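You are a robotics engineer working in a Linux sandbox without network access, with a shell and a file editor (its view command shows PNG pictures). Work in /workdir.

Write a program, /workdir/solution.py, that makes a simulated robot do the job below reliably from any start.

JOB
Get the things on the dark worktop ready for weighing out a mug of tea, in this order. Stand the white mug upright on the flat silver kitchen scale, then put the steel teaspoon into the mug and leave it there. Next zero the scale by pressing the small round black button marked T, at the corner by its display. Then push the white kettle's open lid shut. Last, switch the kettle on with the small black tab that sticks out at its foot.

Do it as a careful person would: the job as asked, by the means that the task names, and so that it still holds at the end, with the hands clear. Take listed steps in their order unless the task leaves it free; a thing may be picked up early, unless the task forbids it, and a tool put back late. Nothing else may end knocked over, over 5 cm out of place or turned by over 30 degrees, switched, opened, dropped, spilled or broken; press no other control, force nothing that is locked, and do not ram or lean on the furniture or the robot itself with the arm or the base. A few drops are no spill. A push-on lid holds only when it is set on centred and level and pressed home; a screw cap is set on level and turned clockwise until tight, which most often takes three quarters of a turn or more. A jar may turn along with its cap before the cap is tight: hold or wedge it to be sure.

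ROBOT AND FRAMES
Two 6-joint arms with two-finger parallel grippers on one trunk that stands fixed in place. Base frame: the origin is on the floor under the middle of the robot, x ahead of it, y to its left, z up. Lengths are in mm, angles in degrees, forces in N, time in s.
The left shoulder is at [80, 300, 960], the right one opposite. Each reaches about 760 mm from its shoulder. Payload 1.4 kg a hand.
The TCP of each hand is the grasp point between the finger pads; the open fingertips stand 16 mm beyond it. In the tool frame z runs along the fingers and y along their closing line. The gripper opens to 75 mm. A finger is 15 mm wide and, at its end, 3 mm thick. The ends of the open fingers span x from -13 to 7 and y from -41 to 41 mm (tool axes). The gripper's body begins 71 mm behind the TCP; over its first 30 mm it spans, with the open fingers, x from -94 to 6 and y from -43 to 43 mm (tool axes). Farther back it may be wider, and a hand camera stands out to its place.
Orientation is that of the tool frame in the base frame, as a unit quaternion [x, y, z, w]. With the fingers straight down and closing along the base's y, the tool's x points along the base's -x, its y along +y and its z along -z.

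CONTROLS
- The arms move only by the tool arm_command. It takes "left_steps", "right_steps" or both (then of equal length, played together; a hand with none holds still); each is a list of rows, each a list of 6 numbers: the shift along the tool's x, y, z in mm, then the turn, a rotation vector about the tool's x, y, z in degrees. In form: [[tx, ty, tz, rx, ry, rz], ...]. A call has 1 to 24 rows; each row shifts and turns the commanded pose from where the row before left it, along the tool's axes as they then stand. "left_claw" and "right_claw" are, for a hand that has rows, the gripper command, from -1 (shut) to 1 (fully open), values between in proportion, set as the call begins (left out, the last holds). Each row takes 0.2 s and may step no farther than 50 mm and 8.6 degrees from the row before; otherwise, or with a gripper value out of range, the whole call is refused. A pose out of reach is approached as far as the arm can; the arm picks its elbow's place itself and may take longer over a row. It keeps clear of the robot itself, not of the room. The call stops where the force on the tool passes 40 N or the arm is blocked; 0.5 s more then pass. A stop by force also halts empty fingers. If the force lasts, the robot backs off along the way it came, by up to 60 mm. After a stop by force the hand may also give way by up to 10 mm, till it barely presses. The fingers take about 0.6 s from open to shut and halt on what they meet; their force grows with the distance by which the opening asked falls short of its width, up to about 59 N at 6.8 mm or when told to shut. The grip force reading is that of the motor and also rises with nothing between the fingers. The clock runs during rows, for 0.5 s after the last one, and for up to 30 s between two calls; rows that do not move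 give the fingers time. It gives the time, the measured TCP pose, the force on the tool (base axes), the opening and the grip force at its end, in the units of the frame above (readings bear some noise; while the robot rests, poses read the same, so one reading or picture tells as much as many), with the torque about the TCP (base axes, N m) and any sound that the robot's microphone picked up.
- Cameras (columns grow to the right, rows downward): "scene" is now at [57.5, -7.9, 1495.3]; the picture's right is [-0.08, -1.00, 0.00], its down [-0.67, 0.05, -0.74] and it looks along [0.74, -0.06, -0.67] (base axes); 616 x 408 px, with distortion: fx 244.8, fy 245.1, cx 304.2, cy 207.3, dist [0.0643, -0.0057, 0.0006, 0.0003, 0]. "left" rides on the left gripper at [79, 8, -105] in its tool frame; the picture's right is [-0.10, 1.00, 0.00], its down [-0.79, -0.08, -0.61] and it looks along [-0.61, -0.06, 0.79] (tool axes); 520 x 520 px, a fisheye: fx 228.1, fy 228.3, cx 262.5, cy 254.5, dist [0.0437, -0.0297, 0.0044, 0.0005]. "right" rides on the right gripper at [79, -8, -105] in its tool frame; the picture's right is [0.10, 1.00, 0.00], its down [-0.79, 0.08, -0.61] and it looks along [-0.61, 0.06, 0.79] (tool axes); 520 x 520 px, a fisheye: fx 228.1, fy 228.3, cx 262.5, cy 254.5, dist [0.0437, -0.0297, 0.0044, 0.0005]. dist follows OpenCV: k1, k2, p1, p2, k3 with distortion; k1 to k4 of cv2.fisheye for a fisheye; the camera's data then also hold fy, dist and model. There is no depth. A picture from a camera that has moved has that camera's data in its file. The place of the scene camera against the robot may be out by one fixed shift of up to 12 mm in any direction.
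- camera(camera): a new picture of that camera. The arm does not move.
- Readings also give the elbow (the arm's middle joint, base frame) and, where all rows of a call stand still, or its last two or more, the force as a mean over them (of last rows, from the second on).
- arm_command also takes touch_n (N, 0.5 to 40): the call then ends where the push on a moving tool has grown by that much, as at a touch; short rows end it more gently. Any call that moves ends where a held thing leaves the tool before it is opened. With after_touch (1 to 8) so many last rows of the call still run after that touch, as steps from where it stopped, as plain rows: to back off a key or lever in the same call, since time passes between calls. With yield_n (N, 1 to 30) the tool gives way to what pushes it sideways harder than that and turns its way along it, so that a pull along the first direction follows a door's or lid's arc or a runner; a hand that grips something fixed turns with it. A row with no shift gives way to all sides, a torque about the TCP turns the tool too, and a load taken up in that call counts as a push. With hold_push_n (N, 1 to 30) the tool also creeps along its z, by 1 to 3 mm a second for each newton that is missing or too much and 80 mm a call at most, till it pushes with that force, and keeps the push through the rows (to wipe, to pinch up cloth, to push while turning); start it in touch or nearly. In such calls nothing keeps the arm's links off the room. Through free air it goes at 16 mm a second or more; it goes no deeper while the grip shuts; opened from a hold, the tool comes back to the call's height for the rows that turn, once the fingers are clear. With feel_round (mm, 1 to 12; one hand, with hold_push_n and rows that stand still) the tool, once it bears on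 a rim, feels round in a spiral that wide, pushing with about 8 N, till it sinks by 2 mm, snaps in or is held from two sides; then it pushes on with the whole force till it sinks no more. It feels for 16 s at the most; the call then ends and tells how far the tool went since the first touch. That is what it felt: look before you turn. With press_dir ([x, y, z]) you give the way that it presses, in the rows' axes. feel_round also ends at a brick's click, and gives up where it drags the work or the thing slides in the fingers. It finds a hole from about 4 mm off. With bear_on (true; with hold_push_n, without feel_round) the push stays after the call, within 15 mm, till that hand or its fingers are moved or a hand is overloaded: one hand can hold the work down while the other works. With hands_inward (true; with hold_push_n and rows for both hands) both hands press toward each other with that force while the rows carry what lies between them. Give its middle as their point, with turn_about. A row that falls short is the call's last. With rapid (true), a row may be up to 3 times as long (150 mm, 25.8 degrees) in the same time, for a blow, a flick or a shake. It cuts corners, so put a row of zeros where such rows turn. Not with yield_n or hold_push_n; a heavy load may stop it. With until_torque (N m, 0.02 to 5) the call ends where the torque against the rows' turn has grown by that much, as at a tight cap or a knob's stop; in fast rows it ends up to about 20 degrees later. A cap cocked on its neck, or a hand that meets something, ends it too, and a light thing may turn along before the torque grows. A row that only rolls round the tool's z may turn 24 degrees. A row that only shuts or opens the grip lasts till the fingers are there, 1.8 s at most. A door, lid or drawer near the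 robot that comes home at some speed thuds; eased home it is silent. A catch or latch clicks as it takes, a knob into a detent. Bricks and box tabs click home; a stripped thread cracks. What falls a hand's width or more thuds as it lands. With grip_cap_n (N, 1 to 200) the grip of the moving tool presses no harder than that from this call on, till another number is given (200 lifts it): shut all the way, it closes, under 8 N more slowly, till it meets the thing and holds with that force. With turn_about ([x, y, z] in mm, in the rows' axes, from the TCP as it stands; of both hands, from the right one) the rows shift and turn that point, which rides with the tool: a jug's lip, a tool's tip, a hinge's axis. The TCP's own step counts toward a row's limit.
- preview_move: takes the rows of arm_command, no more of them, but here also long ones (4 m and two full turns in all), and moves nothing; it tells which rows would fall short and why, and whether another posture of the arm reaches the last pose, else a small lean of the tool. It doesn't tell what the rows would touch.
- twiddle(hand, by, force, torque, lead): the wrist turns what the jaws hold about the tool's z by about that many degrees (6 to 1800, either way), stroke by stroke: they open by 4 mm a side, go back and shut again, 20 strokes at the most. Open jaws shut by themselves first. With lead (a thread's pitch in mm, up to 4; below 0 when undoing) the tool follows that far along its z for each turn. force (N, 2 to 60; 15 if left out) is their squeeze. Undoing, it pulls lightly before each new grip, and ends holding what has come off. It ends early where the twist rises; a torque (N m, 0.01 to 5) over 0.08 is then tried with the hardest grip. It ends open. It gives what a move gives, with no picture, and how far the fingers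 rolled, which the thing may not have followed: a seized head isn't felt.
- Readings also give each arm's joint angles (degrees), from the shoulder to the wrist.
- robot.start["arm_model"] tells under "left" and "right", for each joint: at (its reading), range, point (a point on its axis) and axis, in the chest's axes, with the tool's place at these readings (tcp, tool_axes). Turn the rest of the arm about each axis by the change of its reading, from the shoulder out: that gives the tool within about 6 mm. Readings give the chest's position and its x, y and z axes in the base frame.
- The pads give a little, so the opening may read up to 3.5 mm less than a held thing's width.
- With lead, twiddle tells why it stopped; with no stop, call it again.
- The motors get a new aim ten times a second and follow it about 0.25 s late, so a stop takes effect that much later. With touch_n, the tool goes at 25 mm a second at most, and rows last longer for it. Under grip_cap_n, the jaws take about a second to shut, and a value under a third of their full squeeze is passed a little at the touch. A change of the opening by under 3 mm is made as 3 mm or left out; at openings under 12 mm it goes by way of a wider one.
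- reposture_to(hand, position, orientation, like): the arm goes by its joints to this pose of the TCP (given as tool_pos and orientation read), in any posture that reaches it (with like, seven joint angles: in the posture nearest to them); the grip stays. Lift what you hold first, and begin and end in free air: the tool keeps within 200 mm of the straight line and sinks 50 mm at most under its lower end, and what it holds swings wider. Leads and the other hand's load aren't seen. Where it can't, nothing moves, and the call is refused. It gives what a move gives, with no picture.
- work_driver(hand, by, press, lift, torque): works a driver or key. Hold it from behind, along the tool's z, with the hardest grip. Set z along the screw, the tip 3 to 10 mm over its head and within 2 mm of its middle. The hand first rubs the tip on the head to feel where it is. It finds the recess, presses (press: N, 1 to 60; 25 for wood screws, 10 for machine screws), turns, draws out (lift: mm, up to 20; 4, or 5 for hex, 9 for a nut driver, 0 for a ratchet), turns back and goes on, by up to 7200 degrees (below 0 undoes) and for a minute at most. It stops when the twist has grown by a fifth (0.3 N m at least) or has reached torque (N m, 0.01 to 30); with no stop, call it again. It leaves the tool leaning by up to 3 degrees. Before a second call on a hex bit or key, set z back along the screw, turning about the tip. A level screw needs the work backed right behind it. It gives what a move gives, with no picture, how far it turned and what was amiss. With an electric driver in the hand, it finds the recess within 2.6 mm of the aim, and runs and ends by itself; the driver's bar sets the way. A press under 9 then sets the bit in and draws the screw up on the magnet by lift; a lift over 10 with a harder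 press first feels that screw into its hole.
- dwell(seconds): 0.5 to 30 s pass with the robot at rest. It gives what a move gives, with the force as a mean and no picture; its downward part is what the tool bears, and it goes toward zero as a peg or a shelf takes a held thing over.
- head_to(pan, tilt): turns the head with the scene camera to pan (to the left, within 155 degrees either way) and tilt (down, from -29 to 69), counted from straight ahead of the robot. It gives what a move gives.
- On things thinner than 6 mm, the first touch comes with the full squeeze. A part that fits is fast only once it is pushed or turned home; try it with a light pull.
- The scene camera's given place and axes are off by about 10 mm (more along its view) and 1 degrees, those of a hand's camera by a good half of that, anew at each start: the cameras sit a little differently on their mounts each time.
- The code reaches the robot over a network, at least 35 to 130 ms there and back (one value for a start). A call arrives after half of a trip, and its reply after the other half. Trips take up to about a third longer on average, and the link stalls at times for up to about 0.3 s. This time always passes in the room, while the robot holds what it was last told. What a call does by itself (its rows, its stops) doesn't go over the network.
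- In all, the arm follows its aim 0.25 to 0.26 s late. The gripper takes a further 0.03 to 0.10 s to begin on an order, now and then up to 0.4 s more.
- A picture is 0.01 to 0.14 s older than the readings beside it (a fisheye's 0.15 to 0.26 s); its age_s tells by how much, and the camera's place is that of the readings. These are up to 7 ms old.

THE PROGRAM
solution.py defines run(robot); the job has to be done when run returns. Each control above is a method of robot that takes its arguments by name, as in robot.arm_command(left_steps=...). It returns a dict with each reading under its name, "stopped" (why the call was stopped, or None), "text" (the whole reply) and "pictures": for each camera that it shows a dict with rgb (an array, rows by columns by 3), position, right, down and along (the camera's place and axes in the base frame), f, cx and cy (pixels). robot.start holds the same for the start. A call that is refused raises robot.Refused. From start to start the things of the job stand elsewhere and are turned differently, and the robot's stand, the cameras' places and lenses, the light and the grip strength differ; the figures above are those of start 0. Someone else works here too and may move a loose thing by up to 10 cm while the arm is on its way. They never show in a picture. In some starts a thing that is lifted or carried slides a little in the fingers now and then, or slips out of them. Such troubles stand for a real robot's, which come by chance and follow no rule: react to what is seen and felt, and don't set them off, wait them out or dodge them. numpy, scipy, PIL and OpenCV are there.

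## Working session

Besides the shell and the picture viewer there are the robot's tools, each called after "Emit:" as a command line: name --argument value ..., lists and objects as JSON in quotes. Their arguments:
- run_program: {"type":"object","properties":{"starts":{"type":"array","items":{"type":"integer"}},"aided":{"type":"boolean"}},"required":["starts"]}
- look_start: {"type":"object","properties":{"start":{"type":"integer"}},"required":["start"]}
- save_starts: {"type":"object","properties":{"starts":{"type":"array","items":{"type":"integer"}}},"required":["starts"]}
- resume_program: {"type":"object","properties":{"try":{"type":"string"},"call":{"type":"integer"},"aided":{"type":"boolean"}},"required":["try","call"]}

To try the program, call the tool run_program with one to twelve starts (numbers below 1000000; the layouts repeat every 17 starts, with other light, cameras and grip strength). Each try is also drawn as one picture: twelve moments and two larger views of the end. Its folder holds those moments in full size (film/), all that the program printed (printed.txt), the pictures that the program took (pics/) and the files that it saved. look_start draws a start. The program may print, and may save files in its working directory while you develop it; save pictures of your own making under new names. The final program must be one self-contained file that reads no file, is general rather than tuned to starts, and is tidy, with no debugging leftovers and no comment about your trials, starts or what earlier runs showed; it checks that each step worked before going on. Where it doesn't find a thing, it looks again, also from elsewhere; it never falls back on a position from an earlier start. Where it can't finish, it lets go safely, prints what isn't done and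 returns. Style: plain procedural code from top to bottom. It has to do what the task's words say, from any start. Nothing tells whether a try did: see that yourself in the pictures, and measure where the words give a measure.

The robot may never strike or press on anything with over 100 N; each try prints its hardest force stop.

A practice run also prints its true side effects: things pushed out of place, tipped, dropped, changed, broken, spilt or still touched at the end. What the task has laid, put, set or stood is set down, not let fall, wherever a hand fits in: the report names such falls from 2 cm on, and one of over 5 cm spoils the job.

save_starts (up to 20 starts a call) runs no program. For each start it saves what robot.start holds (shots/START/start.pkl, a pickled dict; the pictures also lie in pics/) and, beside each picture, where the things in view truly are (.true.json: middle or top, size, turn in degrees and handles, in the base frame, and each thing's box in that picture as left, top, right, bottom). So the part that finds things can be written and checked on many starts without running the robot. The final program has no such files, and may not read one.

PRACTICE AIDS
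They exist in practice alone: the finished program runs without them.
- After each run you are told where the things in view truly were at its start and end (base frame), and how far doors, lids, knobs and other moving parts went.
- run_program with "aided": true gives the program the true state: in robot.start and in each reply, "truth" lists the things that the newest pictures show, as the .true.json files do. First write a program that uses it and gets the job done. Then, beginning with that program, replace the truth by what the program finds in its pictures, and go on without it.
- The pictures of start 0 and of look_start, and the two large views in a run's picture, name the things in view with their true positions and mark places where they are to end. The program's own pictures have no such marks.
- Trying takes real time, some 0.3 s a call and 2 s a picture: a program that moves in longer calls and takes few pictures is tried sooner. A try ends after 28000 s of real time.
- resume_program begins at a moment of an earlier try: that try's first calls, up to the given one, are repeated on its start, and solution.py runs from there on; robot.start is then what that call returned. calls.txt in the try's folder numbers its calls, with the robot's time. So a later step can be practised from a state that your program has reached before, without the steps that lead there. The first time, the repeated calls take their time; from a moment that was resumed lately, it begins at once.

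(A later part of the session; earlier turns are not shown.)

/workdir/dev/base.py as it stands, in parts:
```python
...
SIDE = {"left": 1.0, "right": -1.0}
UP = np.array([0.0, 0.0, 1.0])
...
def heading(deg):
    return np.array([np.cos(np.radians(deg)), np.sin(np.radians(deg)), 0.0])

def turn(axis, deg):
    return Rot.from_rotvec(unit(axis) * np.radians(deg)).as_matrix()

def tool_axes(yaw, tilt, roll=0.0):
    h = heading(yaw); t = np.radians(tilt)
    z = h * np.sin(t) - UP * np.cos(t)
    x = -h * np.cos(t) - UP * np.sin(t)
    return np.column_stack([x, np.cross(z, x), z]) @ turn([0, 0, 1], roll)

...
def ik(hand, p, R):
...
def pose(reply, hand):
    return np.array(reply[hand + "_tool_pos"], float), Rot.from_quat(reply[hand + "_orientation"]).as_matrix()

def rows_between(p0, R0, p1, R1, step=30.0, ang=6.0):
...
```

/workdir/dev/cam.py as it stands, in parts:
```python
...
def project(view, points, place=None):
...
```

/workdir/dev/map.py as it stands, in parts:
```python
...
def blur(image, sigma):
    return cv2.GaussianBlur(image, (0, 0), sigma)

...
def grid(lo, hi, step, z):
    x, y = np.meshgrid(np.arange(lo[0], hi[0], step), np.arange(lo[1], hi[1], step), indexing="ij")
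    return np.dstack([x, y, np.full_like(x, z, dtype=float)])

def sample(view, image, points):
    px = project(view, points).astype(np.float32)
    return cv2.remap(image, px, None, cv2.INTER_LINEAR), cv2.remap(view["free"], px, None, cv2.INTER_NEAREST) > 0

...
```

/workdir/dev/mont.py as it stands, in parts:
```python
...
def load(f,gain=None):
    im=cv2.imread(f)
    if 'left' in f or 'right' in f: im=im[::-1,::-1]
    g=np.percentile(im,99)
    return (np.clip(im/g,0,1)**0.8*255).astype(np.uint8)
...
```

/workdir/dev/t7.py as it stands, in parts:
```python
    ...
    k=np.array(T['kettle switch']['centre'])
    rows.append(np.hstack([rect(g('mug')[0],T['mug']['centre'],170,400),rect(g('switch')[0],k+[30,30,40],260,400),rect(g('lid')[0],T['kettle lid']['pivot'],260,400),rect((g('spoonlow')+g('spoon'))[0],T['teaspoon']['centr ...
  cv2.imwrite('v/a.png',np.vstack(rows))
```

View /workdir/v/a.png

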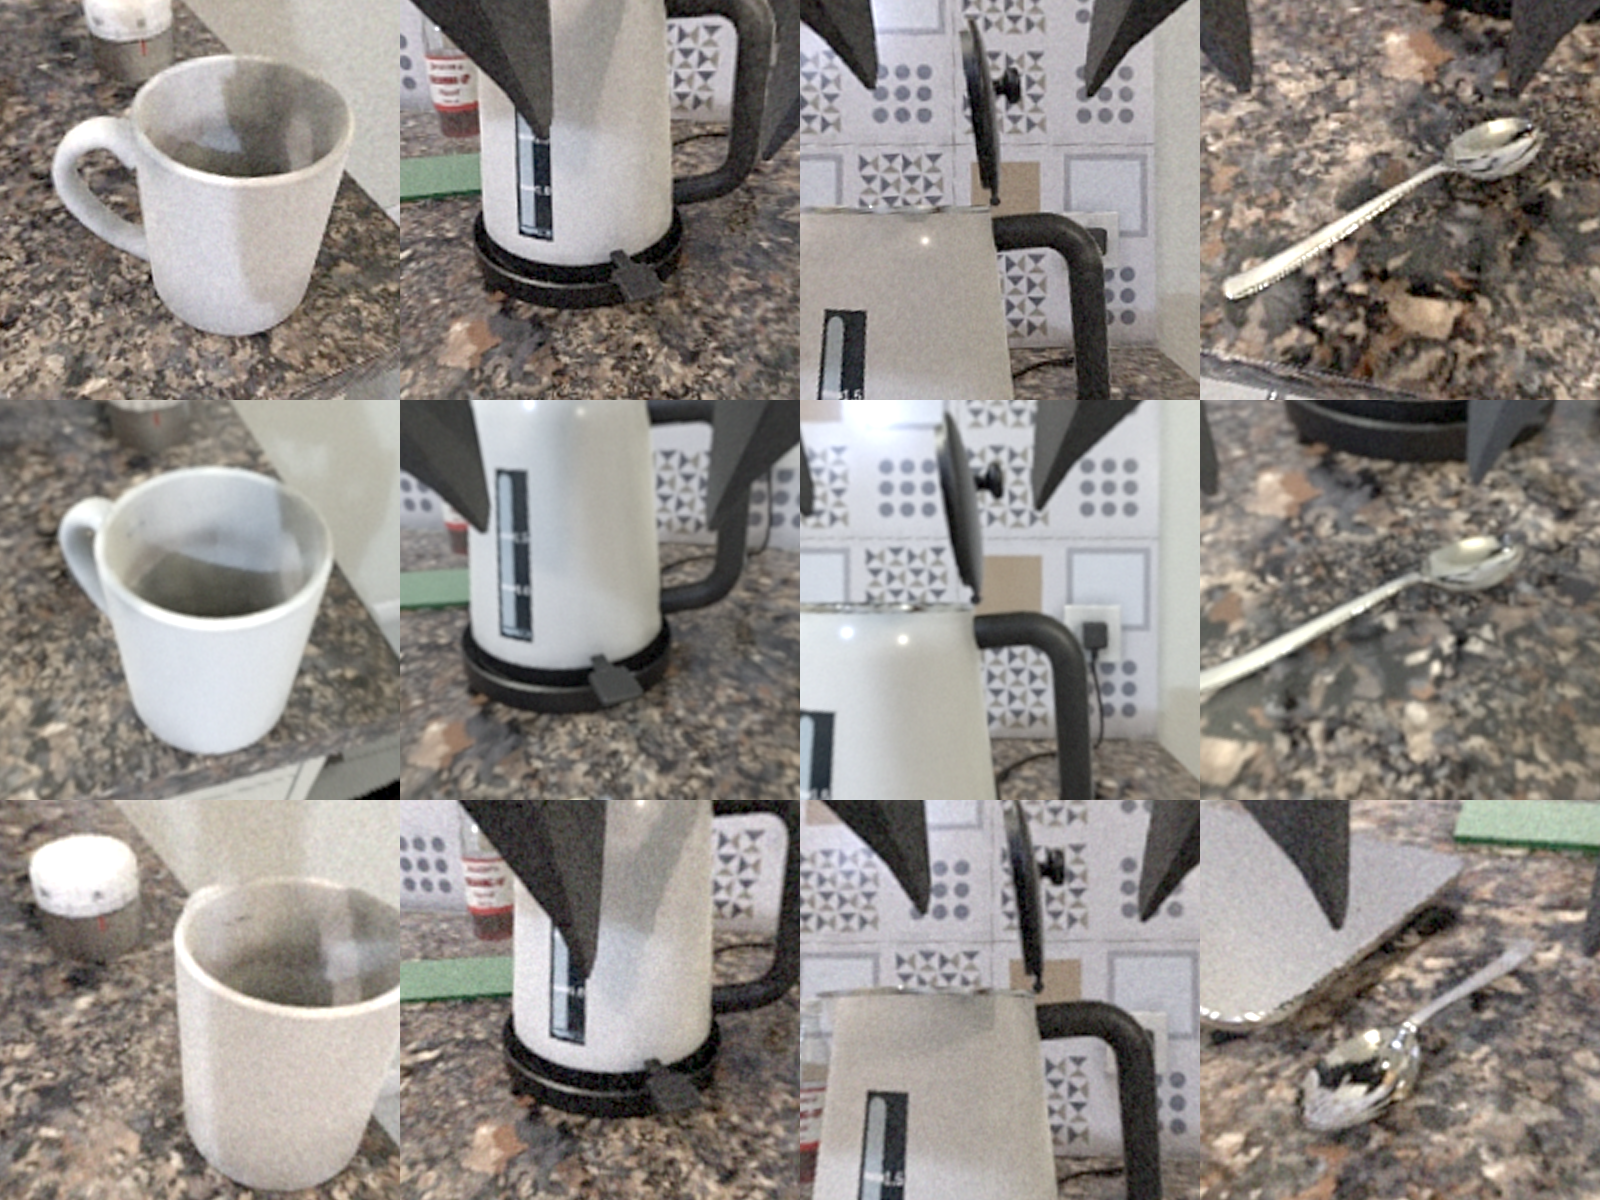

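```bash
cd /workdir; cat > dev/find.py <<'E'
from scipy.optimize import minimize

MUG_RADIUS, MUG_HEIGHT = 39.0, 95.0
MUG_SHAPE = ((36.0, 4.0), (39.0, 94.0))
KETTLE_SHAPE = ((77.0, 36.0), (69.5, 125.0))
SCALE_SIZE, SCALE_HEIGHT = np.array([170.0, 220.0]), 18.0
PAN, BUTTON, DISPLAY = np.array([0.0, 18.0, 0.0]), np.array([55.0, -86.0, 3.0]), np.array([-7.0, -86.0, 0.0])

def shade(view, points):
    """Log brightness at 3D points; NaN where the picture doesn't show them."""
    if "log" not in view:
        view["log"] = np.where(view["free"] > 0, blur(np.log(view["grey"] + 4), 0.6), np.nan).astype(np.float32)
    px = project(view, points).astype(np.float32)
    flat = px.reshape(-1, px.shape[-2], 2)
    return cv2.remap(view["log"], flat, None, cv2.INTER_LINEAR, borderValue=np.nan).reshape(px.shape[:-1])

def contrast(view, points, outward, reach):
    """How much brighter it is inside an outline than outside, from -1 to 1."""
    return np.nan_to_num(np.tanh((shade(view, points - reach * outward) - shade(view, points + reach * outward)) / 0.5))

def round_score(views, feet, shape, reach, rim):
    """Fit of a bright, upright, round body standing at each of the feet."""
    (r0, z0), (r1, z1) = shape
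    total = 0
    for view in views:
        to = view["place"][0] - feet
        far = np.hypot(to[:, 0], to[:, 1])[:, None]
        edge = np.arccos(np.clip(r0 / far, 0, 1))
        s, arc = np.linspace(0.05, 0.95, 8), np.linspace(-0.85, 0.85, 10)
        angle = np.arctan2(to[:, 1], to[:, 0])[:, None] + np.hstack([edge + 0 * s, -edge + 0 * s, edge * arc] + [np.pi + edge * arc] * rim)
        level = np.r_[s, s, 0 * arc, [1] * 10 * rim]
        rise = np.r_[0 * s, 0 * s, -np.cos(arc * 1.5), np.tile(np.cos(arc * 1.5), rim)]
        radial = np.dstack([np.cos(angle), np.sin(angle), 0 * angle])
        points = feet[:, None] + radial * (r0 + (r1 - r0) * level)[:, None] + UP * (z0 + (z1 - z0) * level)[:, None]
        outward = (radial + UP * rise[:, None]) / np.hypot(1, rise)[:, None]
        total = total + contrast(view, points, outward, np.maximum(reach, far / 230)[..., None]).mean(1)
    return total / len(views)

def find_round(views, feet, shape, rim):
    score = round_score(views, feet, shape, 5.0, rim)
    foot = feet[score.argmax()]
    for step, reach in ((2.0, 3.0), (0.5, 1.5)):
        near = foot + grid((-4 * step,) * 2, (4.5 * step,) * 2, step, 0).reshape(-1, 3)
        foot = near[round_score(views, near, shape, reach, rim).argmax()]
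    return foot, round_score(views, foot[None], shape, 4.0, rim)[0]

def plane_points(foot, yaws, profile):
    """A (radius, height) profile swung round a foot to each of the yaws."""
    a = np.radians(yaws)
    radial = np.column_stack([np.cos(a), np.sin(a), 0 * a])
    return foot + radial[:, None] * profile[:, :1] + UP * profile[:, 1:]

def clear_of(view, points, foot, radius):
    """Which points are seen beside an upright body, neither before nor behind it."""
    t = view["place"][0]
    ray, to = (points - t)[..., :2], (foot - t)[:2]
    return np.abs(ray[..., 0] * to[1] - ray[..., 1] * to[0]) > radius * np.linalg.norm(ray, axis=-1)

def mug_handle(views, foot):
    yaws = np.arange(0, 360, 4.0)
    arc = np.radians(np.linspace(-70, 70, 12))
    points = plane_points(foot, yaws, np.column_stack([42 + 30 * np.cos(arc), 54 + 29 * np.sin(arc)]))
    total = 0
    for view in views:
        side = np.cross(np.gradient(points, axis=1), points - view["place"][0])
        side /= np.linalg.norm(side, axis=2, keepdims=True)
        body = np.nanmedian(np.r_[shade(view, plane_points(foot, yaws, np.array([[25.0, 40.0]]))).ravel(), 0])
        here = shade(view, points)
        around = np.fmin(shade(view, points + 11 * side), shade(view, points - 11 * side))
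        score = np.tanh((here - around) / 0.4) - 1.5 * np.clip((body - here - 0.25) / 0.4, 0, 1)
        total = total + (np.nan_to_num(score) * clear_of(view, points, foot, MUG_RADIUS + 3)).mean(1)
    return yaws[np.argmax(total)], np.max(total) / len(views)

def kettle_handle(views, foot):
    yaws = np.arange(0, 360, 2.0)
    path = np.array([[85, 196], [100, 196], [115, 190]] + [[127, z] for z in range(175, 80, -15)] + [[115, 62], [100, 58]], float)
    points = plane_points(foot, yaws, path)
    total = 0
    for view in views:
        side = np.cross(np.gradient(points, axis=1), points - view["place"][0])
        side /= np.linalg.norm(side, axis=2, keepdims=True)
        around = (shade(view, points + 18 * side) + shade(view, points - 18 * side)) / 2
        total = total + np.nan_to_num(np.tanh((around - shade(view, points)) / 0.7)).mean(1)
    return yaws[np.argmax(total)], np.max(total) / len(views)

def scale_outline():
    s = np.linspace(-0.8, 0.8, 16)
    points = np.vstack([np.column_stack(q) for e in (-1, 1) for q in ((s, 0 * s + e, 0 * s), (0 * s + e, s, 0 * s))])
    return points * np.r_[SCALE_SIZE / 2, 0], np.trunc(points)

def find_scale(views, top):
    z = top + SCALE_HEIGHT
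    pts = grid((330, -600), (900, 560), 4.0, z)
    looks = np.array([shade(v, pts) for v in views])
    looks[[np.linalg.norm(pts - v["place"][0], axis=2) > 3 * (v["place"][0][2] - z) for v in views]] = np.nan
    looks -= np.nanmedian(looks, (1, 2), keepdims=True)
    seen = np.isfinite(looks).sum(0)
    mean = (np.nansum(looks, 0) / np.maximum(seen, 1)).astype(np.float32)
    rough = np.clip(np.sqrt(blur((mean - blur(mean, 1.5)) ** 2, 1)) / 0.08, 0, 1)
    plain = np.clip(mean / 0.4, -1, 1) - 2 * rough
    cells = grid((-170, -170), (171, 171), 4.0, 0)
    best = (-np.inf,)
    for yaw in range(0, 180, 5):
        out = (np.abs(cells @ turn(UP, yaw))[..., :2] - SCALE_SIZE / 2).max(2)
        inside, ring = (out < -5) & (out > -40), (out > 5) & (out < 25)
        score = cv2.filter2D(plain, -1, np.float32(inside / inside.sum() - ring / ring.sum()), anchor=(42, 42))
        best = max(best, (score.max(), yaw, score.argmax()))
    centre = pts.reshape(-1, 3)[best[2]]
    near = sorted(views, key=lambda v: np.linalg.norm(v["place"][0] - centre))[:3]
    points, outward = scale_outline()
    def misfit(q, reach):
        R = turn(UP, q[2] / 2)
        return -sum(contrast(v, (np.r_[q[:2], z] + points @ R.T)[None], outward @ R.T, reach).mean() for v in near) / len(near)
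    q = np.r_[centre[:2], 2 * best[1]]
    for reach in (6.0, 3.0, 1.5):
        q = minimize(misfit, q, (reach,), method="Nelder-Mead", options=dict(initial_simplex=q + reach * np.vstack([np.zeros(3), np.eye(3)]), xatol=0.1)).x
    centre = np.r_[q[:2], z]
    ends = [(*find_button(near, centre + turn(UP, yaw) @ BUTTON), yaw) for yaw in (q[2] / 2, q[2] / 2 + 180)]
    button, clarity, yaw = max(ends, key=lambda e: e[1])
    return dict(centre=centre, yaw=yaw, button=button, pan=centre + turn(UP, yaw) @ PAN), (best[0], -misfit(q, 3.0), clarity)

def find_button(views, guess, within=14):
    ring = np.array([heading(a) for a in range(0, 360, 15)])
    spots = guess + grid((-within, -within), (within + 0.1,) * 2, 0.7, 0).reshape(-1, 3)
    score = -sum(contrast(v, spots[:, None] + 10 * ring - [0, 0, 1], ring, 2.0).mean(1) for v in views) / len(views)
    return spots[score >= score.max() - 0.02].mean(0), score.max()
E
cat > dev/t8.py <<'E'
for f in ('base','cam','map','find'): exec(open(f'dev/{f}.py').read())
import time,warnings
np.set_printoptions(precision=1,suppress=True,linewidth=200)
for run in ('004_start18','004_start21','004_start25','004_start29','004_start33'):
    V,top,T,M=pickle.load(open(f'runs/{run}/ba.pkl','rb'))
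    K=[v for v in V if v['tag']=='survey']; t0=time.time()
    feet=grid((380,-650),(880,450),7.,top).reshape(-1,3)
    k,ks=find_round(K,feet,KETTLE_SHAPE,0); ky=kettle_handle(K,k)
    m,ms=find_round(K,feet[np.linalg.norm(feet-k,axis=1)>115],MUG_SHAPE,1); my=mug_handle(K,m)
    s,ss=find_scale(K,top)
    mt=np.array(T['mug']['centre'])-19*heading(T['mug']['yaw']); kt=np.array(T['kettle lid']['pivot'])+[0,62,0]
    print(run,'%.1fs'%(time.time()-t0),'top %.1f'%top,'kettle',(k-kt)[:2],'%.2f'%ks,np.round(ky,2).tolist(),'mug',(m-mt)[:2],'%.2f'%ms,np.round(my,2).tolist(),T['mug']['yaw']%360,'scale',(s['centre']-T['kitchen scale']['centre'])[:2],'%.1f'%s['yaw'],(s['button']-T['kitchen scale tare button']['centre'])[:2],np.round(ss,2).tolist())
    for nm,foot,shape,rim,VV in (('mug',m,MUG_SHAPE,1,K+[v for v in V if v['tag'] in('mug','back')]),('kettle',k,KETTLE_SHAPE,0,[v for v in V if v['tag'] in('survey','switch','spoon')])):
        f=lambda q:-round_score(VV,np.array([[q[0],q[1],top]]),((q[2],q[3]),(q[4],q[5] if rim else shape[1][1])),1.5,rim)[0]
        q0=np.r_[foot[:2],np.ravel(shape)]
        r=minimize(f,q0,method='Powell'); print('    ',nm,r.x-np.r_[foot[:2],0,0,0,0],round(r.fun,2))
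E
python3 dev/t8.py
```

```text
004_start18 1.1s top 907.0 kettle [-6.5 18.5] 0.65 [270.0, 0.34] mug [ 0.9 11. ] 0.38 [44.0, 0.4] 43.0 scale [-13.8  15.1] 181.4 [-15.6  13.4] [2.0299999713897705, 0.5699999928474426, 0.8700000047683716]
     mug [ 0.7  0.5 37.7  5.1 40.1 97. ] -0.5
     kettle [  3.1  -1.3  80.3  33.1  70.2 125. ] -0.66
004_start21 1.1s top 911.6 kettle [-3.  -2.5] 0.51 [268.0, 0.53] mug [ 2.4 -1.2] 0.62 [0.0, -0.01] 355.0 scale [ 1.9 -4.5] 179.7 [ 3.7 -5.3] [1.940000057220459, 0.6000000238418579, 0.47999998927116394]
     mug [ 0.8  0.3 37.6  4.1 39.9 95.1] -0.65
     kettle [  4.1  -0.6  78.5  32.   69.8 125. ] -0.6
004_start25 1.1s top 908.8 kettle [-3.  4.] 0.65 [268.0, 0.25] mug [1.4 2.8] 0.31 [64.0, 0.51] 62.0 scale [-1.3  1.2] 180.1 [-1.1  0.7] [2.049999952316284, 0.7200000286102295, 0.8299999833106995]
     mug [-0.7  1.8 37.6  7.3 39.4 96.4] -0.39
     kettle [  1.8  -1.1  79.   32.9  69.7 125. ] -0.59
004_start29 1.6s top 907.7 kettle [ 2.  -5.5] 0.47 [268.0, 0.57] mug [ 4.3 -3.5] 0.56 [92.0, 0.48] 89.0 scale [ 7.5 -4.2] 179.8 [ 8.6 -4.3] [2.0899999141693115, 0.6499999761581421, 0.5799999833106995]
     mug [ 0.5  0.2 38.2  4.9 40.3 96.1] -0.59
     kettle [  3.9  -0.6  79.4  32.   71.1 125. ] -0.54
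004_start33 1.5s top 913.1 kettle [-12. -23.] 0.67 [266.0, 0.28] mug [-20.6 -13.8] 0.23 [204.0, 0.08] 5.0 scale [  6.3 -21. ] 177.3 [ 11.2 -19.1] [1.9900000095367432, 0.699999988079071, 0.7900000214576721]
     mug [ 0.5  0.  37.2  4.9 40.2 96.8] -0.3
     kettle [  3.5  -1.7  78.9  30.9  70.4 125. ] -0.64
```

```bash
cd /workdir; sed -i 's/^MUG_SHAPE = .*/MUG_SHAPE = ((37.0, 5.0), (39.5, 95.5))/; s/^KETTLE_SHAPE = .*/KETTLE_SHAPE = ((78.5, 32.0), (70.0, 125.0))/' dev/find.py
cat > dev/spoon.py <<'E'
from scipy.signal import fftconvolve

SPOON_STEP = 1.25

def oddness(views, top, lo, hi):
    """Per view, how little each spot of the worktop looks as it does in the other views (0 to 1)."""
    pts = grid(lo, hi, SPOON_STEP, top)
    layers = []
    for view in views:
        img, ok = sample(view, np.log(view["rgb"] + 6), pts)
        to = pts - view["place"][0]
        far = np.linalg.norm(to, axis=2)
        coarse = far / view["f"] * np.sqrt(far / -to[..., 2])
        img = blur(img, 0.8) - blur(img, 8)
        layers.append((img, np.float32(ok * np.clip(2.0 / coarse, 0, 1) ** 4), coarse))
    out = []
    for i, (a, wa, ca) in enumerate(layers):
        total, weight = 0, 1e-6
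        for j, (b, wb, cb) in enumerate(layers):
            if i != j:
                apart = blur(((a - b) ** 2).sum(2), 1.6) / (blur((a * a + b * b).sum(2), 2.5) + 0.03)
                total, weight = total + wb * np.exp(-apart / 0.3), weight + wb
        odd = np.float32(np.clip(-0.3 * np.log(total / weight + 1e-6), 0, 1))
        out.append((odd, np.float32(wa * np.minimum(weight, 1))))
    return pts, out

def spoon_map(views, top, lo, hi):
    pts, layers = oddness(views, top, lo, hi)
    total, weight = 0, 0
    for view, (odd, w) in zip(views, layers):
        t = view["place"][0]
        behind = t + (pts + [0, 0, 7] - t) * (t[2] - top) / (t[2] - top - 7)
        at = np.float32((behind - pts[0, 0])[..., 1::-1] / SPOON_STEP)
        odd, w = (cv2.remap(m, at, None, cv2.INTER_LINEAR) for m in (odd, w))
        total, weight = total + odd * w, weight + w
    return pts, (total + 0.02) / (weight + 0.02)

def spoon_width(s):
    """Half the spoon's width at s mm from its middle toward the bowl."""
    return np.interp(s, [-71, -68, -55, -20, 15, 24, 30, 38, 47, 58, 66, 70], [0, 5, 5.5, 3.5, 2.5, 3, 9, 13, 14.5, 12, 7, 0], 0, 0)

def find_spoon(views, top, lo, hi):
    pts, odd = spoon_map(views, top, lo, hi)
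    odd = cv2.resize(odd, None, fx=0.5, fy=0.5, interpolation=cv2.INTER_AREA)
    cells = grid((-90, -90), (91, 91), 2 * SPOON_STEP, 0)
    scores = []
    yaws = np.arange(0, 360, 3)
    for yaw in yaws:
        s, t, _ = np.moveaxis(cells @ turn(UP, yaw), 2, 0)
        half = spoon_width(s)
        parts = []
        for part in ((s > -69) & (s < -25), (s >= -25) & (s < 24), (s >= 24) & (s < 69)):
            inside = part * np.clip((half + 1.5 - np.abs(t)) / 2.5, 0, 1)
            beside = part * (np.abs(t) > half + 5) * (np.abs(t) < half + 15)
            mean = [cv2.filter2D(odd, -1, np.float32(m / m.sum())) for m in (inside, beside * (t > 0), beside * (t < 0))]
            parts.append(mean[0] - np.maximum(mean[1], mean[2]))
        ends = (np.abs(t) < 8) * (np.abs(s) > 76) * (np.abs(s) < 88)
        beyond = cv2.filter2D(odd, -1, np.float32(ends / ends.sum()))
        scores.append((np.mean(parts, 0) + np.min(parts, 0)) / 2 - 0.15 * beyond)
    scores = np.array(scores)
    k, i, j = np.unravel_index(scores.argmax(), scores.shape)
    return pts[0, 0] + SPOON_STEP * np.array([2 * i + 0.5, 2 * j + 0.5, 0]), yaws[k], scores.max(), scores, odd
E
cat > dev/t9.py <<'E'
for f in ('base','cam','map','find','spoon'): exec(open(f'dev/{f}.py').read())
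import time,warnings
np.set_printoptions(precision=1,suppress=True,linewidth=200)
ims=[]
for run in ('004_start18','004_start21','004_start25','004_start29','004_start33'):
    V,top,T,M=pickle.load(open(f'runs/{run}/ba.pkl','rb')); c=np.array(T['teaspoon']['centre']); row=[]
    for tag,lo,hi in (('survey',(380,-500),(750,200)),('spoon',c[:2]-185,c[:2]+185)):
        K=[v for v in V if v['tag']==tag][:7 if tag=='survey' else 3]; t0=time.time()
        p,yaw,sc,S,odd=find_spoon(K,top,lo,hi)
        best=S.max(0); i,j=np.unravel_index(best.argmax(),best.shape); I,J=np.indices(best.shape)
        print(run,tag,'%.1fs'%(time.time()-t0),(p-c)[:2],yaw,T['teaspoon']['yaw']%360,'%.2f flip %.2f other %.2f'%(sc,S[(yaw//3+60)%120].max(),best[np.hypot(I-i,J-j)>35].max()))
        row.append(cv2.resize(odd[::-1,::-1]*255,None,fx=1.7,fy=1.7)[:250])
    ims.append(np.hstack(row))
ims.append(ims[0]*0)
cv2.imwrite('v/a.png',np.hstack([np.vstack(ims[:3]),np.vstack(ims[3:])]))
E
python3 dev/t9.py
```

```text
004_start18 survey 5.0s [ 186.1 -210.4] 270 308.0 0.49 flip 0.47 other 0.48
004_start18 spoon 3.5s [ 183.1 -164.4] 90 308.0 0.62 flip 0.61 other 0.56
004_start21 survey 5.3s [108.1 228.1] 90 90.0 0.58 flip 0.58 other 0.55
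004_start21 spoon 3.2s [-59.4 183.1] 180 90.0 0.63 flip 0.60 other 0.58
004_start25 survey 5.0s [258.1 309.1] 90 312.0 0.56 flip 0.55 other 0.52
004_start25 spoon 3.6s [183.1  85.6] 90 312.0 0.59 flip 0.58 other 0.48
004_start29 survey 5.2s [241.1 160.6] 270 281.0 0.57 flip 0.57 other 0.52
004_start29 spoon 2.7s [183.1 -41.9] 90 281.0 0.64 flip 0.64 other 0.63
004_start33 survey 4.0s [190.1 132.1] 270 173.0 0.53 flip 0.52 other 0.52
004_start33 spoon 3.1s [ 13.1 183.1] 0 173.0 0.59 flip 0.59 other 0.57[ WARN:0@41.753] global loadsave.cpp:1063 imwrite_ Unsupported depth image for selected encoder is fallbacked to CV_8U.
```

View /workdir/v/a.png

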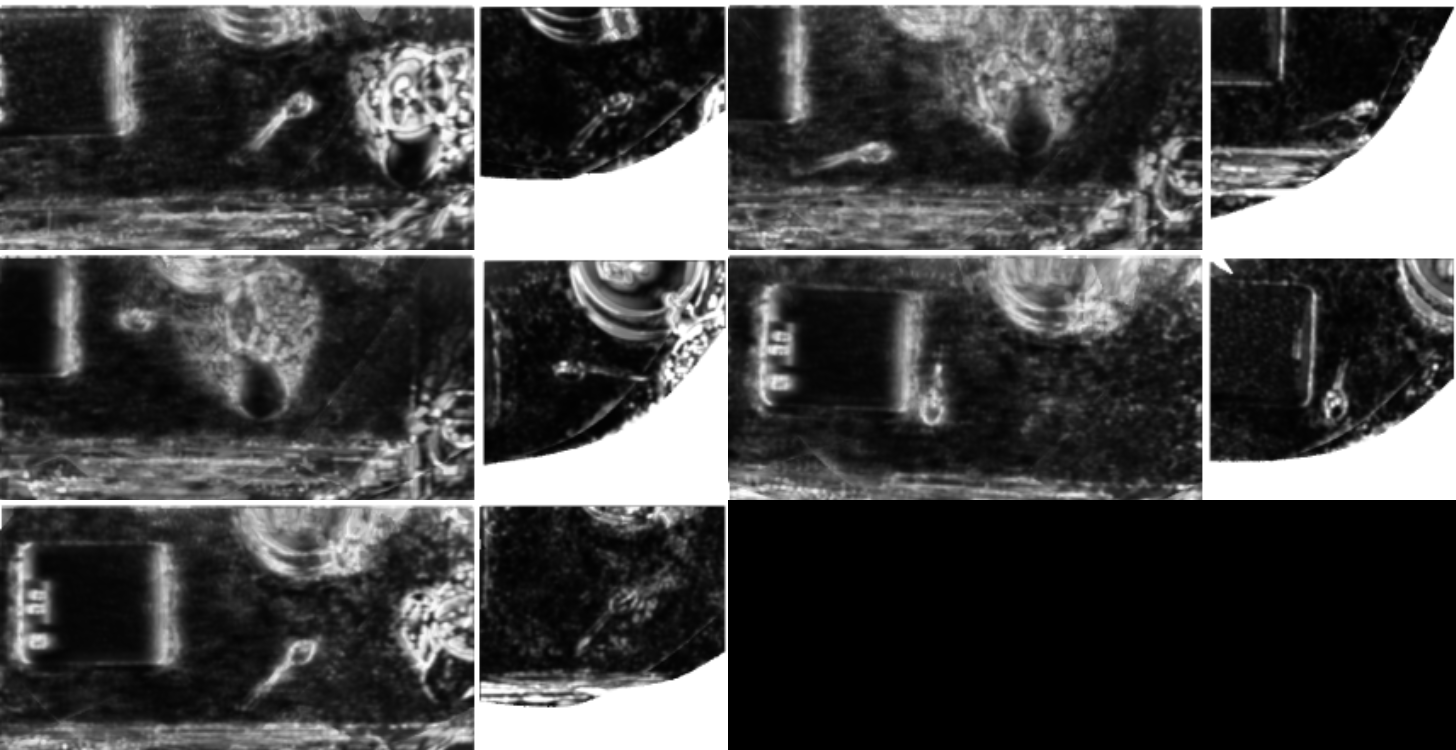

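```bash
cd /workdir; cat > dev/t10.py <<'E'
for f in ('base','cam','map','find','spoon'): exec(open(f'dev/{f}.py').read())
np.set_printoptions(precision=1,suppress=True,linewidth=200)
def grain(view):
    if "grain" not in view:
        img = blur(np.log(view["grey"] + 4), 0.7)
        g = cv2.Sobel(img, cv2.CV_32F, 1, 0) + 1j * cv2.Sobel(img, cv2.CV_32F, 0, 1)
        g = g * g / (np.abs(g) ** 2 + 0.3)
        g = np.float32(np.dstack([g.real, g.imag]))
        view["grain"] = (blur(g, 0.5) - blur(g, 9)) * view["free"][..., None]
    return view["grain"]
def edge(view, pts, tan):
    a, b = project(view, pts), project(view, pts + tan)
    d = (b - a) @ [1, 1j]; d = -d * d / np.abs(d) ** 2
    g = cv2.remap(grain(view), np.float32(a), None, cv2.INTER_LINEAR)
    return g[..., 0] * d.real + g[..., 1] * d.imag
KS=np.array([-68,-55,-40,-20,0,15,24,30,38,47,58,66.])
def outline(W,H):
    s=np.r_[np.linspace(-67,21,30),np.linspace(25,67,18)]
    P=[np.column_stack([s,e*np.interp(s,KS,W),np.interp(s,KS,H)]) for e in (1,-1)]
    T=[np.gradient(p,axis=0) for p in P]; T=np.vstack(T)
    return np.vstack(P),T/np.linalg.norm(T,axis=1,keepdims=True)
W=np.array([5,5.5,4.5,3.5,3,2.5,3,9,13,14.5,12,7.]); H=np.array([3,4,6,8,10,10,8,7,7,7,7,7.])
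data=[]
for run in ('004_start18','004_start21','004_start25','004_start29','004_start33'):
    V,top,T,M=pickle.load(open(f'runs/{run}/ba.pkl','rb')); c=np.array(T['teaspoon']['centre']); c[2]=top
    off={'004_start18':[-6,12],'004_start21':[2,-3],'004_start25':[0,2],'004_start29':[26,-55],'004_start33':[-3,-19]}[run]
    c[:2]+=off
    K=[v for v in V if v['tag'] in('spoon','spoonlow','back')+(() if run=='004_start29' else ('survey',)) and v['hand'] and np.linalg.norm(v['place'][0]-c)<330]
    data.append([K,c,T['teaspoon']['yaw'],top])
def score(K,C,Y,O):
    R=Rot.from_rotvec(np.outer(np.radians(Y),UP)).as_matrix()
    pts=C[:,None]+np.einsum('nij,pj->npi',R,O[0]); tan=np.einsum('nij,pj->npi',R,O[1])
    return np.mean([edge(v,pts,tan).mean(1) for v in K],0)
def refine(d,O,r,st,ay,ast):
    g=np.array(np.meshgrid(np.arange(-r,r+.01,st),np.arange(-r,r+.01,st),np.arange(-ay,ay+.01,ast))).reshape(3,-1).T
    C=d[1]+g*[1,1,0]; Y=d[2]+g[:,2]; s=score(d[0],C,Y,O); k=s.argmax(); d[1],d[2]=C[k],Y[k]; return s[k],s.std()
for it in range(4):
    O=outline(W,H)
    print([np.round(refine(d,O,*((9,1,4,1) if it==0 else (2,.5,1,.5))),2).tolist() for d in data])
    f=lambda x:-sum(score(d[0],d[1][None],[d[2]],outline(x[:12],x[12:]))[0] for d in data)+0.0005*(np.diff(x[12:],2)**2).sum()
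    x=np.r_[W,H]
    for rep in range(2):
      for i in range(24):
        c=[x+np.eye(24)[i]*e for e in (-3,-2,-1,-.5,0,.5,1,2,3)]; x=min(c,key=f)
    W,H=x[:12],x[12:]; print(W,H)
ims=[]
for d in data:
    for v in sorted(d[0],key=lambda v:np.linalg.norm(v['place'][0]-d[1]))[:2]:
        px=project(v,d[1]+outline(W,H)[0]@turn(UP,d[2]).T); c=px.mean(0).astype(int); r=int(np.abs(px-c).max()+8); k=300/(2*r)
        M=np.array([[k,0,-(c[0]-r)*k],[0,k,-(c[1]-r)*k]])
        im=cv2.warpAffine(np.clip(v['rgb']/np.percentile(v['rgb'],98),0,1)**.7*255,M,(300,300),flags=cv2.INTER_CUBIC).clip(0,255).astype(np.uint8)[...,::-1].copy()
        for p in px@M[:,:2].T+M[:,2]: cv2.circle(im,tuple(np.int32(p+.5)),1,(0,0,255),-1)
        ims.append(im)
cv2.imwrite('v/a.png',np.vstack([np.hstack(ims[0::2]),np.hstack(ims[1::2])]))
E
python3 dev/t10.py
```

```text
[[0.48, 0.09], [0.35, 0.06], [0.49, 0.11], [0.17, 0.03], [0.34, 0.07]]
[ 4.   4.   4.   3.5  2.5  2.   0.5  9.5 13.5 15.  13.   6.5] [ 4.   3.   4.5  7.5 10.5 11.   8.   8.   7.   6.   7.   7. ]
[[0.54, 0.11], [0.43, 0.08], [0.58, 0.13], [0.21, 0.05], [0.42, 0.09]]
[ 4.   4.   3.5  3.5  2.5  2.   0.   9.5 13.5 15.  13.   6.5] [ 3.5  3.   4.   7.5 10.5 11.   8.   8.   6.5  6.   7.   7.5]
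[[0.53, 0.11], [0.44, 0.07], [0.58, 0.13], [0.22, 0.05], [0.41, 0.09]]
[ 4.   4.   3.5  3.5  2.5  2.   0.   9.5 13.5 15.  13.   6.5] [ 3.5  3.   4.   7.5 10.5 11.   8.   8.   6.5  6.   7.   7.5]
[[0.53, 0.11], [0.44, 0.08], [0.58, 0.13], [0.22, 0.05], [0.41, 0.09]]
[ 4.   4.   3.5  3.5  2.5  2.   0.   9.5 13.5 15.  13.   6.5] [ 3.5  3.   4.   7.5 10.5 11.   8.   8.   6.5  6.   7.   7.5]
```

View /workdir/v/a.png

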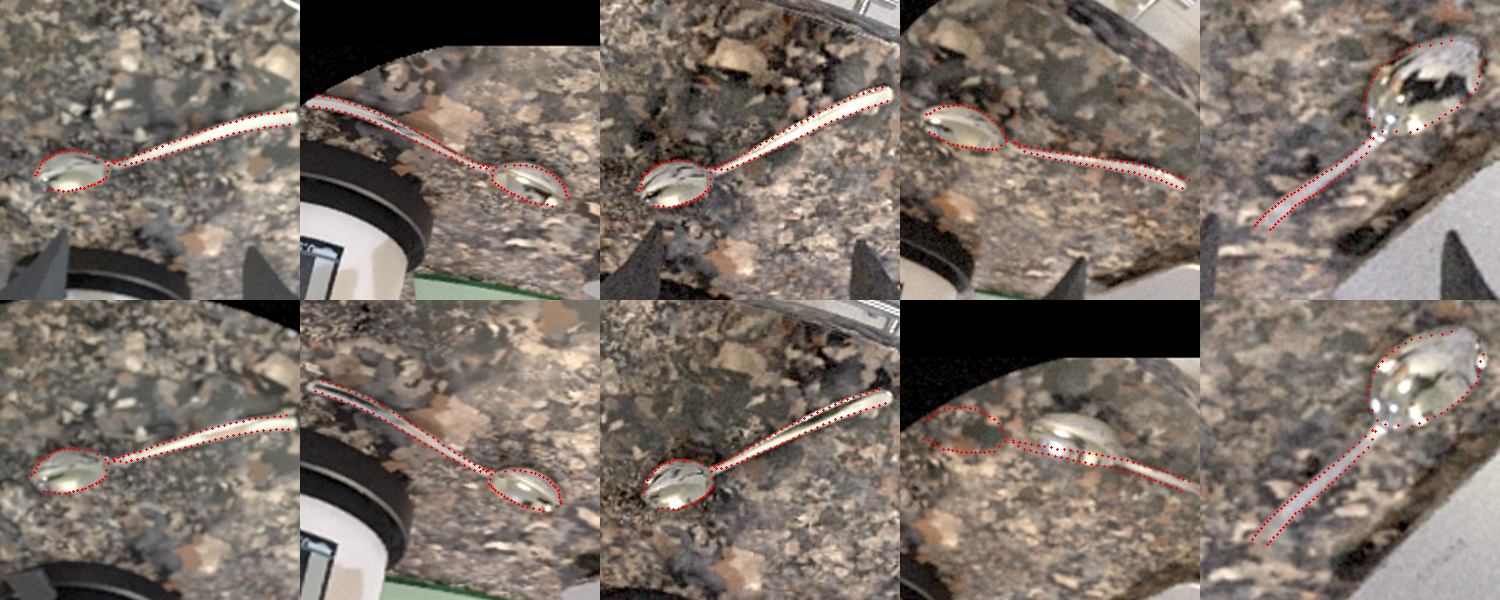

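```bash
cd /workdir; cat > dev/e5.py <<'E'
def run(robot):
    S = {"r": robot.start}; shots = []
    def go(hand, p, R, **kw):
        p = np.array(p, float)
        rows = rows_between(*pose(S["r"], hand), p, R, 20, 4) + [[0] * 6] * 2
        for i in range(0, len(rows), 24):
            S["r"] = r = robot.arm_command(**{hand + "_steps": rows[i:i + 24]}, **kw)
        if r["stopped"] or "reach" in r["text"]: print(hand, p, r["stopped"], ik(hand, p, R))
    def snap(cam):
        S["r"] = robot.dwell(seconds=0.6)
        shots.append(dict(cam=cam, pic=robot.camera(camera=cam)["pictures"][cam], left=pose(S["r"], "left"), right=pose(S["r"], "right")))
    for h in SIDE:
        p, R = pose(S["r"], h)
        go(h, p + [-30, 0, 90], R)
    go("left", [500, 60, 1120], tool_axes(-15, 75), left_claw=-0.85)
    go("right", [400, -200, 1130], tool_axes(40, 60))
    go("right", [410, -90, 1150], tool_axes(62, 55))
    snap("right")
    go("left", [480, 40, 1120], tool_axes(-15, 75, 90), left_claw=-0.85)
    snap("right")
    go("left", [480, 40, 1120], tool_axes(-15, 75, -60), left_claw=0)
    snap("right")
    pickle.dump(shots, open("series.pkl", "wb"))
E
cat dev/base.py dev/e5.py > solution.py
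```

```text
(no output)
```

Emit:
run_program --starts '[25]'

```text
start 25: the program ran to its end; ended at 36 s after 16 calls; force stops 0; side effects: none; picture: runs/006_start25/film.png
truly, at the start (base frame, mm): mug middle [496.0, -447.0, 957.0], turned 62.0 degrees; kitchen scale pan top [587.0, 42.0, 928.0], turned 180.0 degrees; teaspoon middle [490.0, -211.0, 917.0], turned -48.0 degrees; tea mug top [488.0, -463.0, 917.0], turned 62.0 degrees; kitchen scale tare button middle [532.0, 146.0, 929.0], slid to -0.0 (shut 0.0, open 2.0); kettle lid middle [713.0, -305.0, 1182.0], turned to 82.0 degrees (shut 0.0, open 82.0); kettle switch middle [615.0, -307.0, 948.0], turned to 0.0 degrees (shut 0.0, open 14.0); kitchen scale middle [587.0, 60.0, 919.0], turned 180.0 degrees
truly, at the end (base frame, mm): mug middle [496.0, -447.0, 957.0], turned 62.0 degrees; kitchen scale pan top [587.0, 42.0, 928.0], turned 180.0 degrees; teaspoon middle [490.0, -211.0, 917.0], turned -48.0 degrees; tea mug top [488.0, -463.0, 917.0], turned 62.0 degrees; kitchen scale tare button middle [532.0, 146.0, 929.0], slid to -0.0 (shut 0.0, open 2.0); kettle switch middle [615.0, -307.0, 948.0], turned to 0.0 degrees (shut 0.0, open 14.0); kitchen scale middle [587.0, 60.0, 919.0], turned 180.0 degrees; kettle middle [712.0, -283.0, 1024.0], turned -90.0 degrees; scouring pad middle [807.0, -60.0, 914.0], its own corners [[734.0, -7.0, 914.0], [786.0, -148.0, 914.0], [880.0, -113.0, 914.0], [828.0, 28.0, 914.0]], 100% lying open; kettle base middle [712.0, -252.0, 921.0], turned -90.0 degrees
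truly, parts that move: kitchen scale tare button slides from 0 (shut) to 2 (open) mm: -0 at the start, -0 to -0 on the way, -0 at the end; kettle lid turns from 0 (shut) to 82 (open) degrees: 82 at the start, 82 to 82 on the way, 82 at the end; kettle switch turns from 0 (shut) to 14 (open) degrees: 0 at the start, 0 to 0 on the way, 0 at the end; top sink counter drawer slides from 0 (shut) to 475 (open) mm: 0 at the start, 0 to 0 on the way, 0 at the end; dial turns from 0 (shut) to 355 (open) degrees: 0 at the start, 0 to 0 on the way, 0 at the end
```

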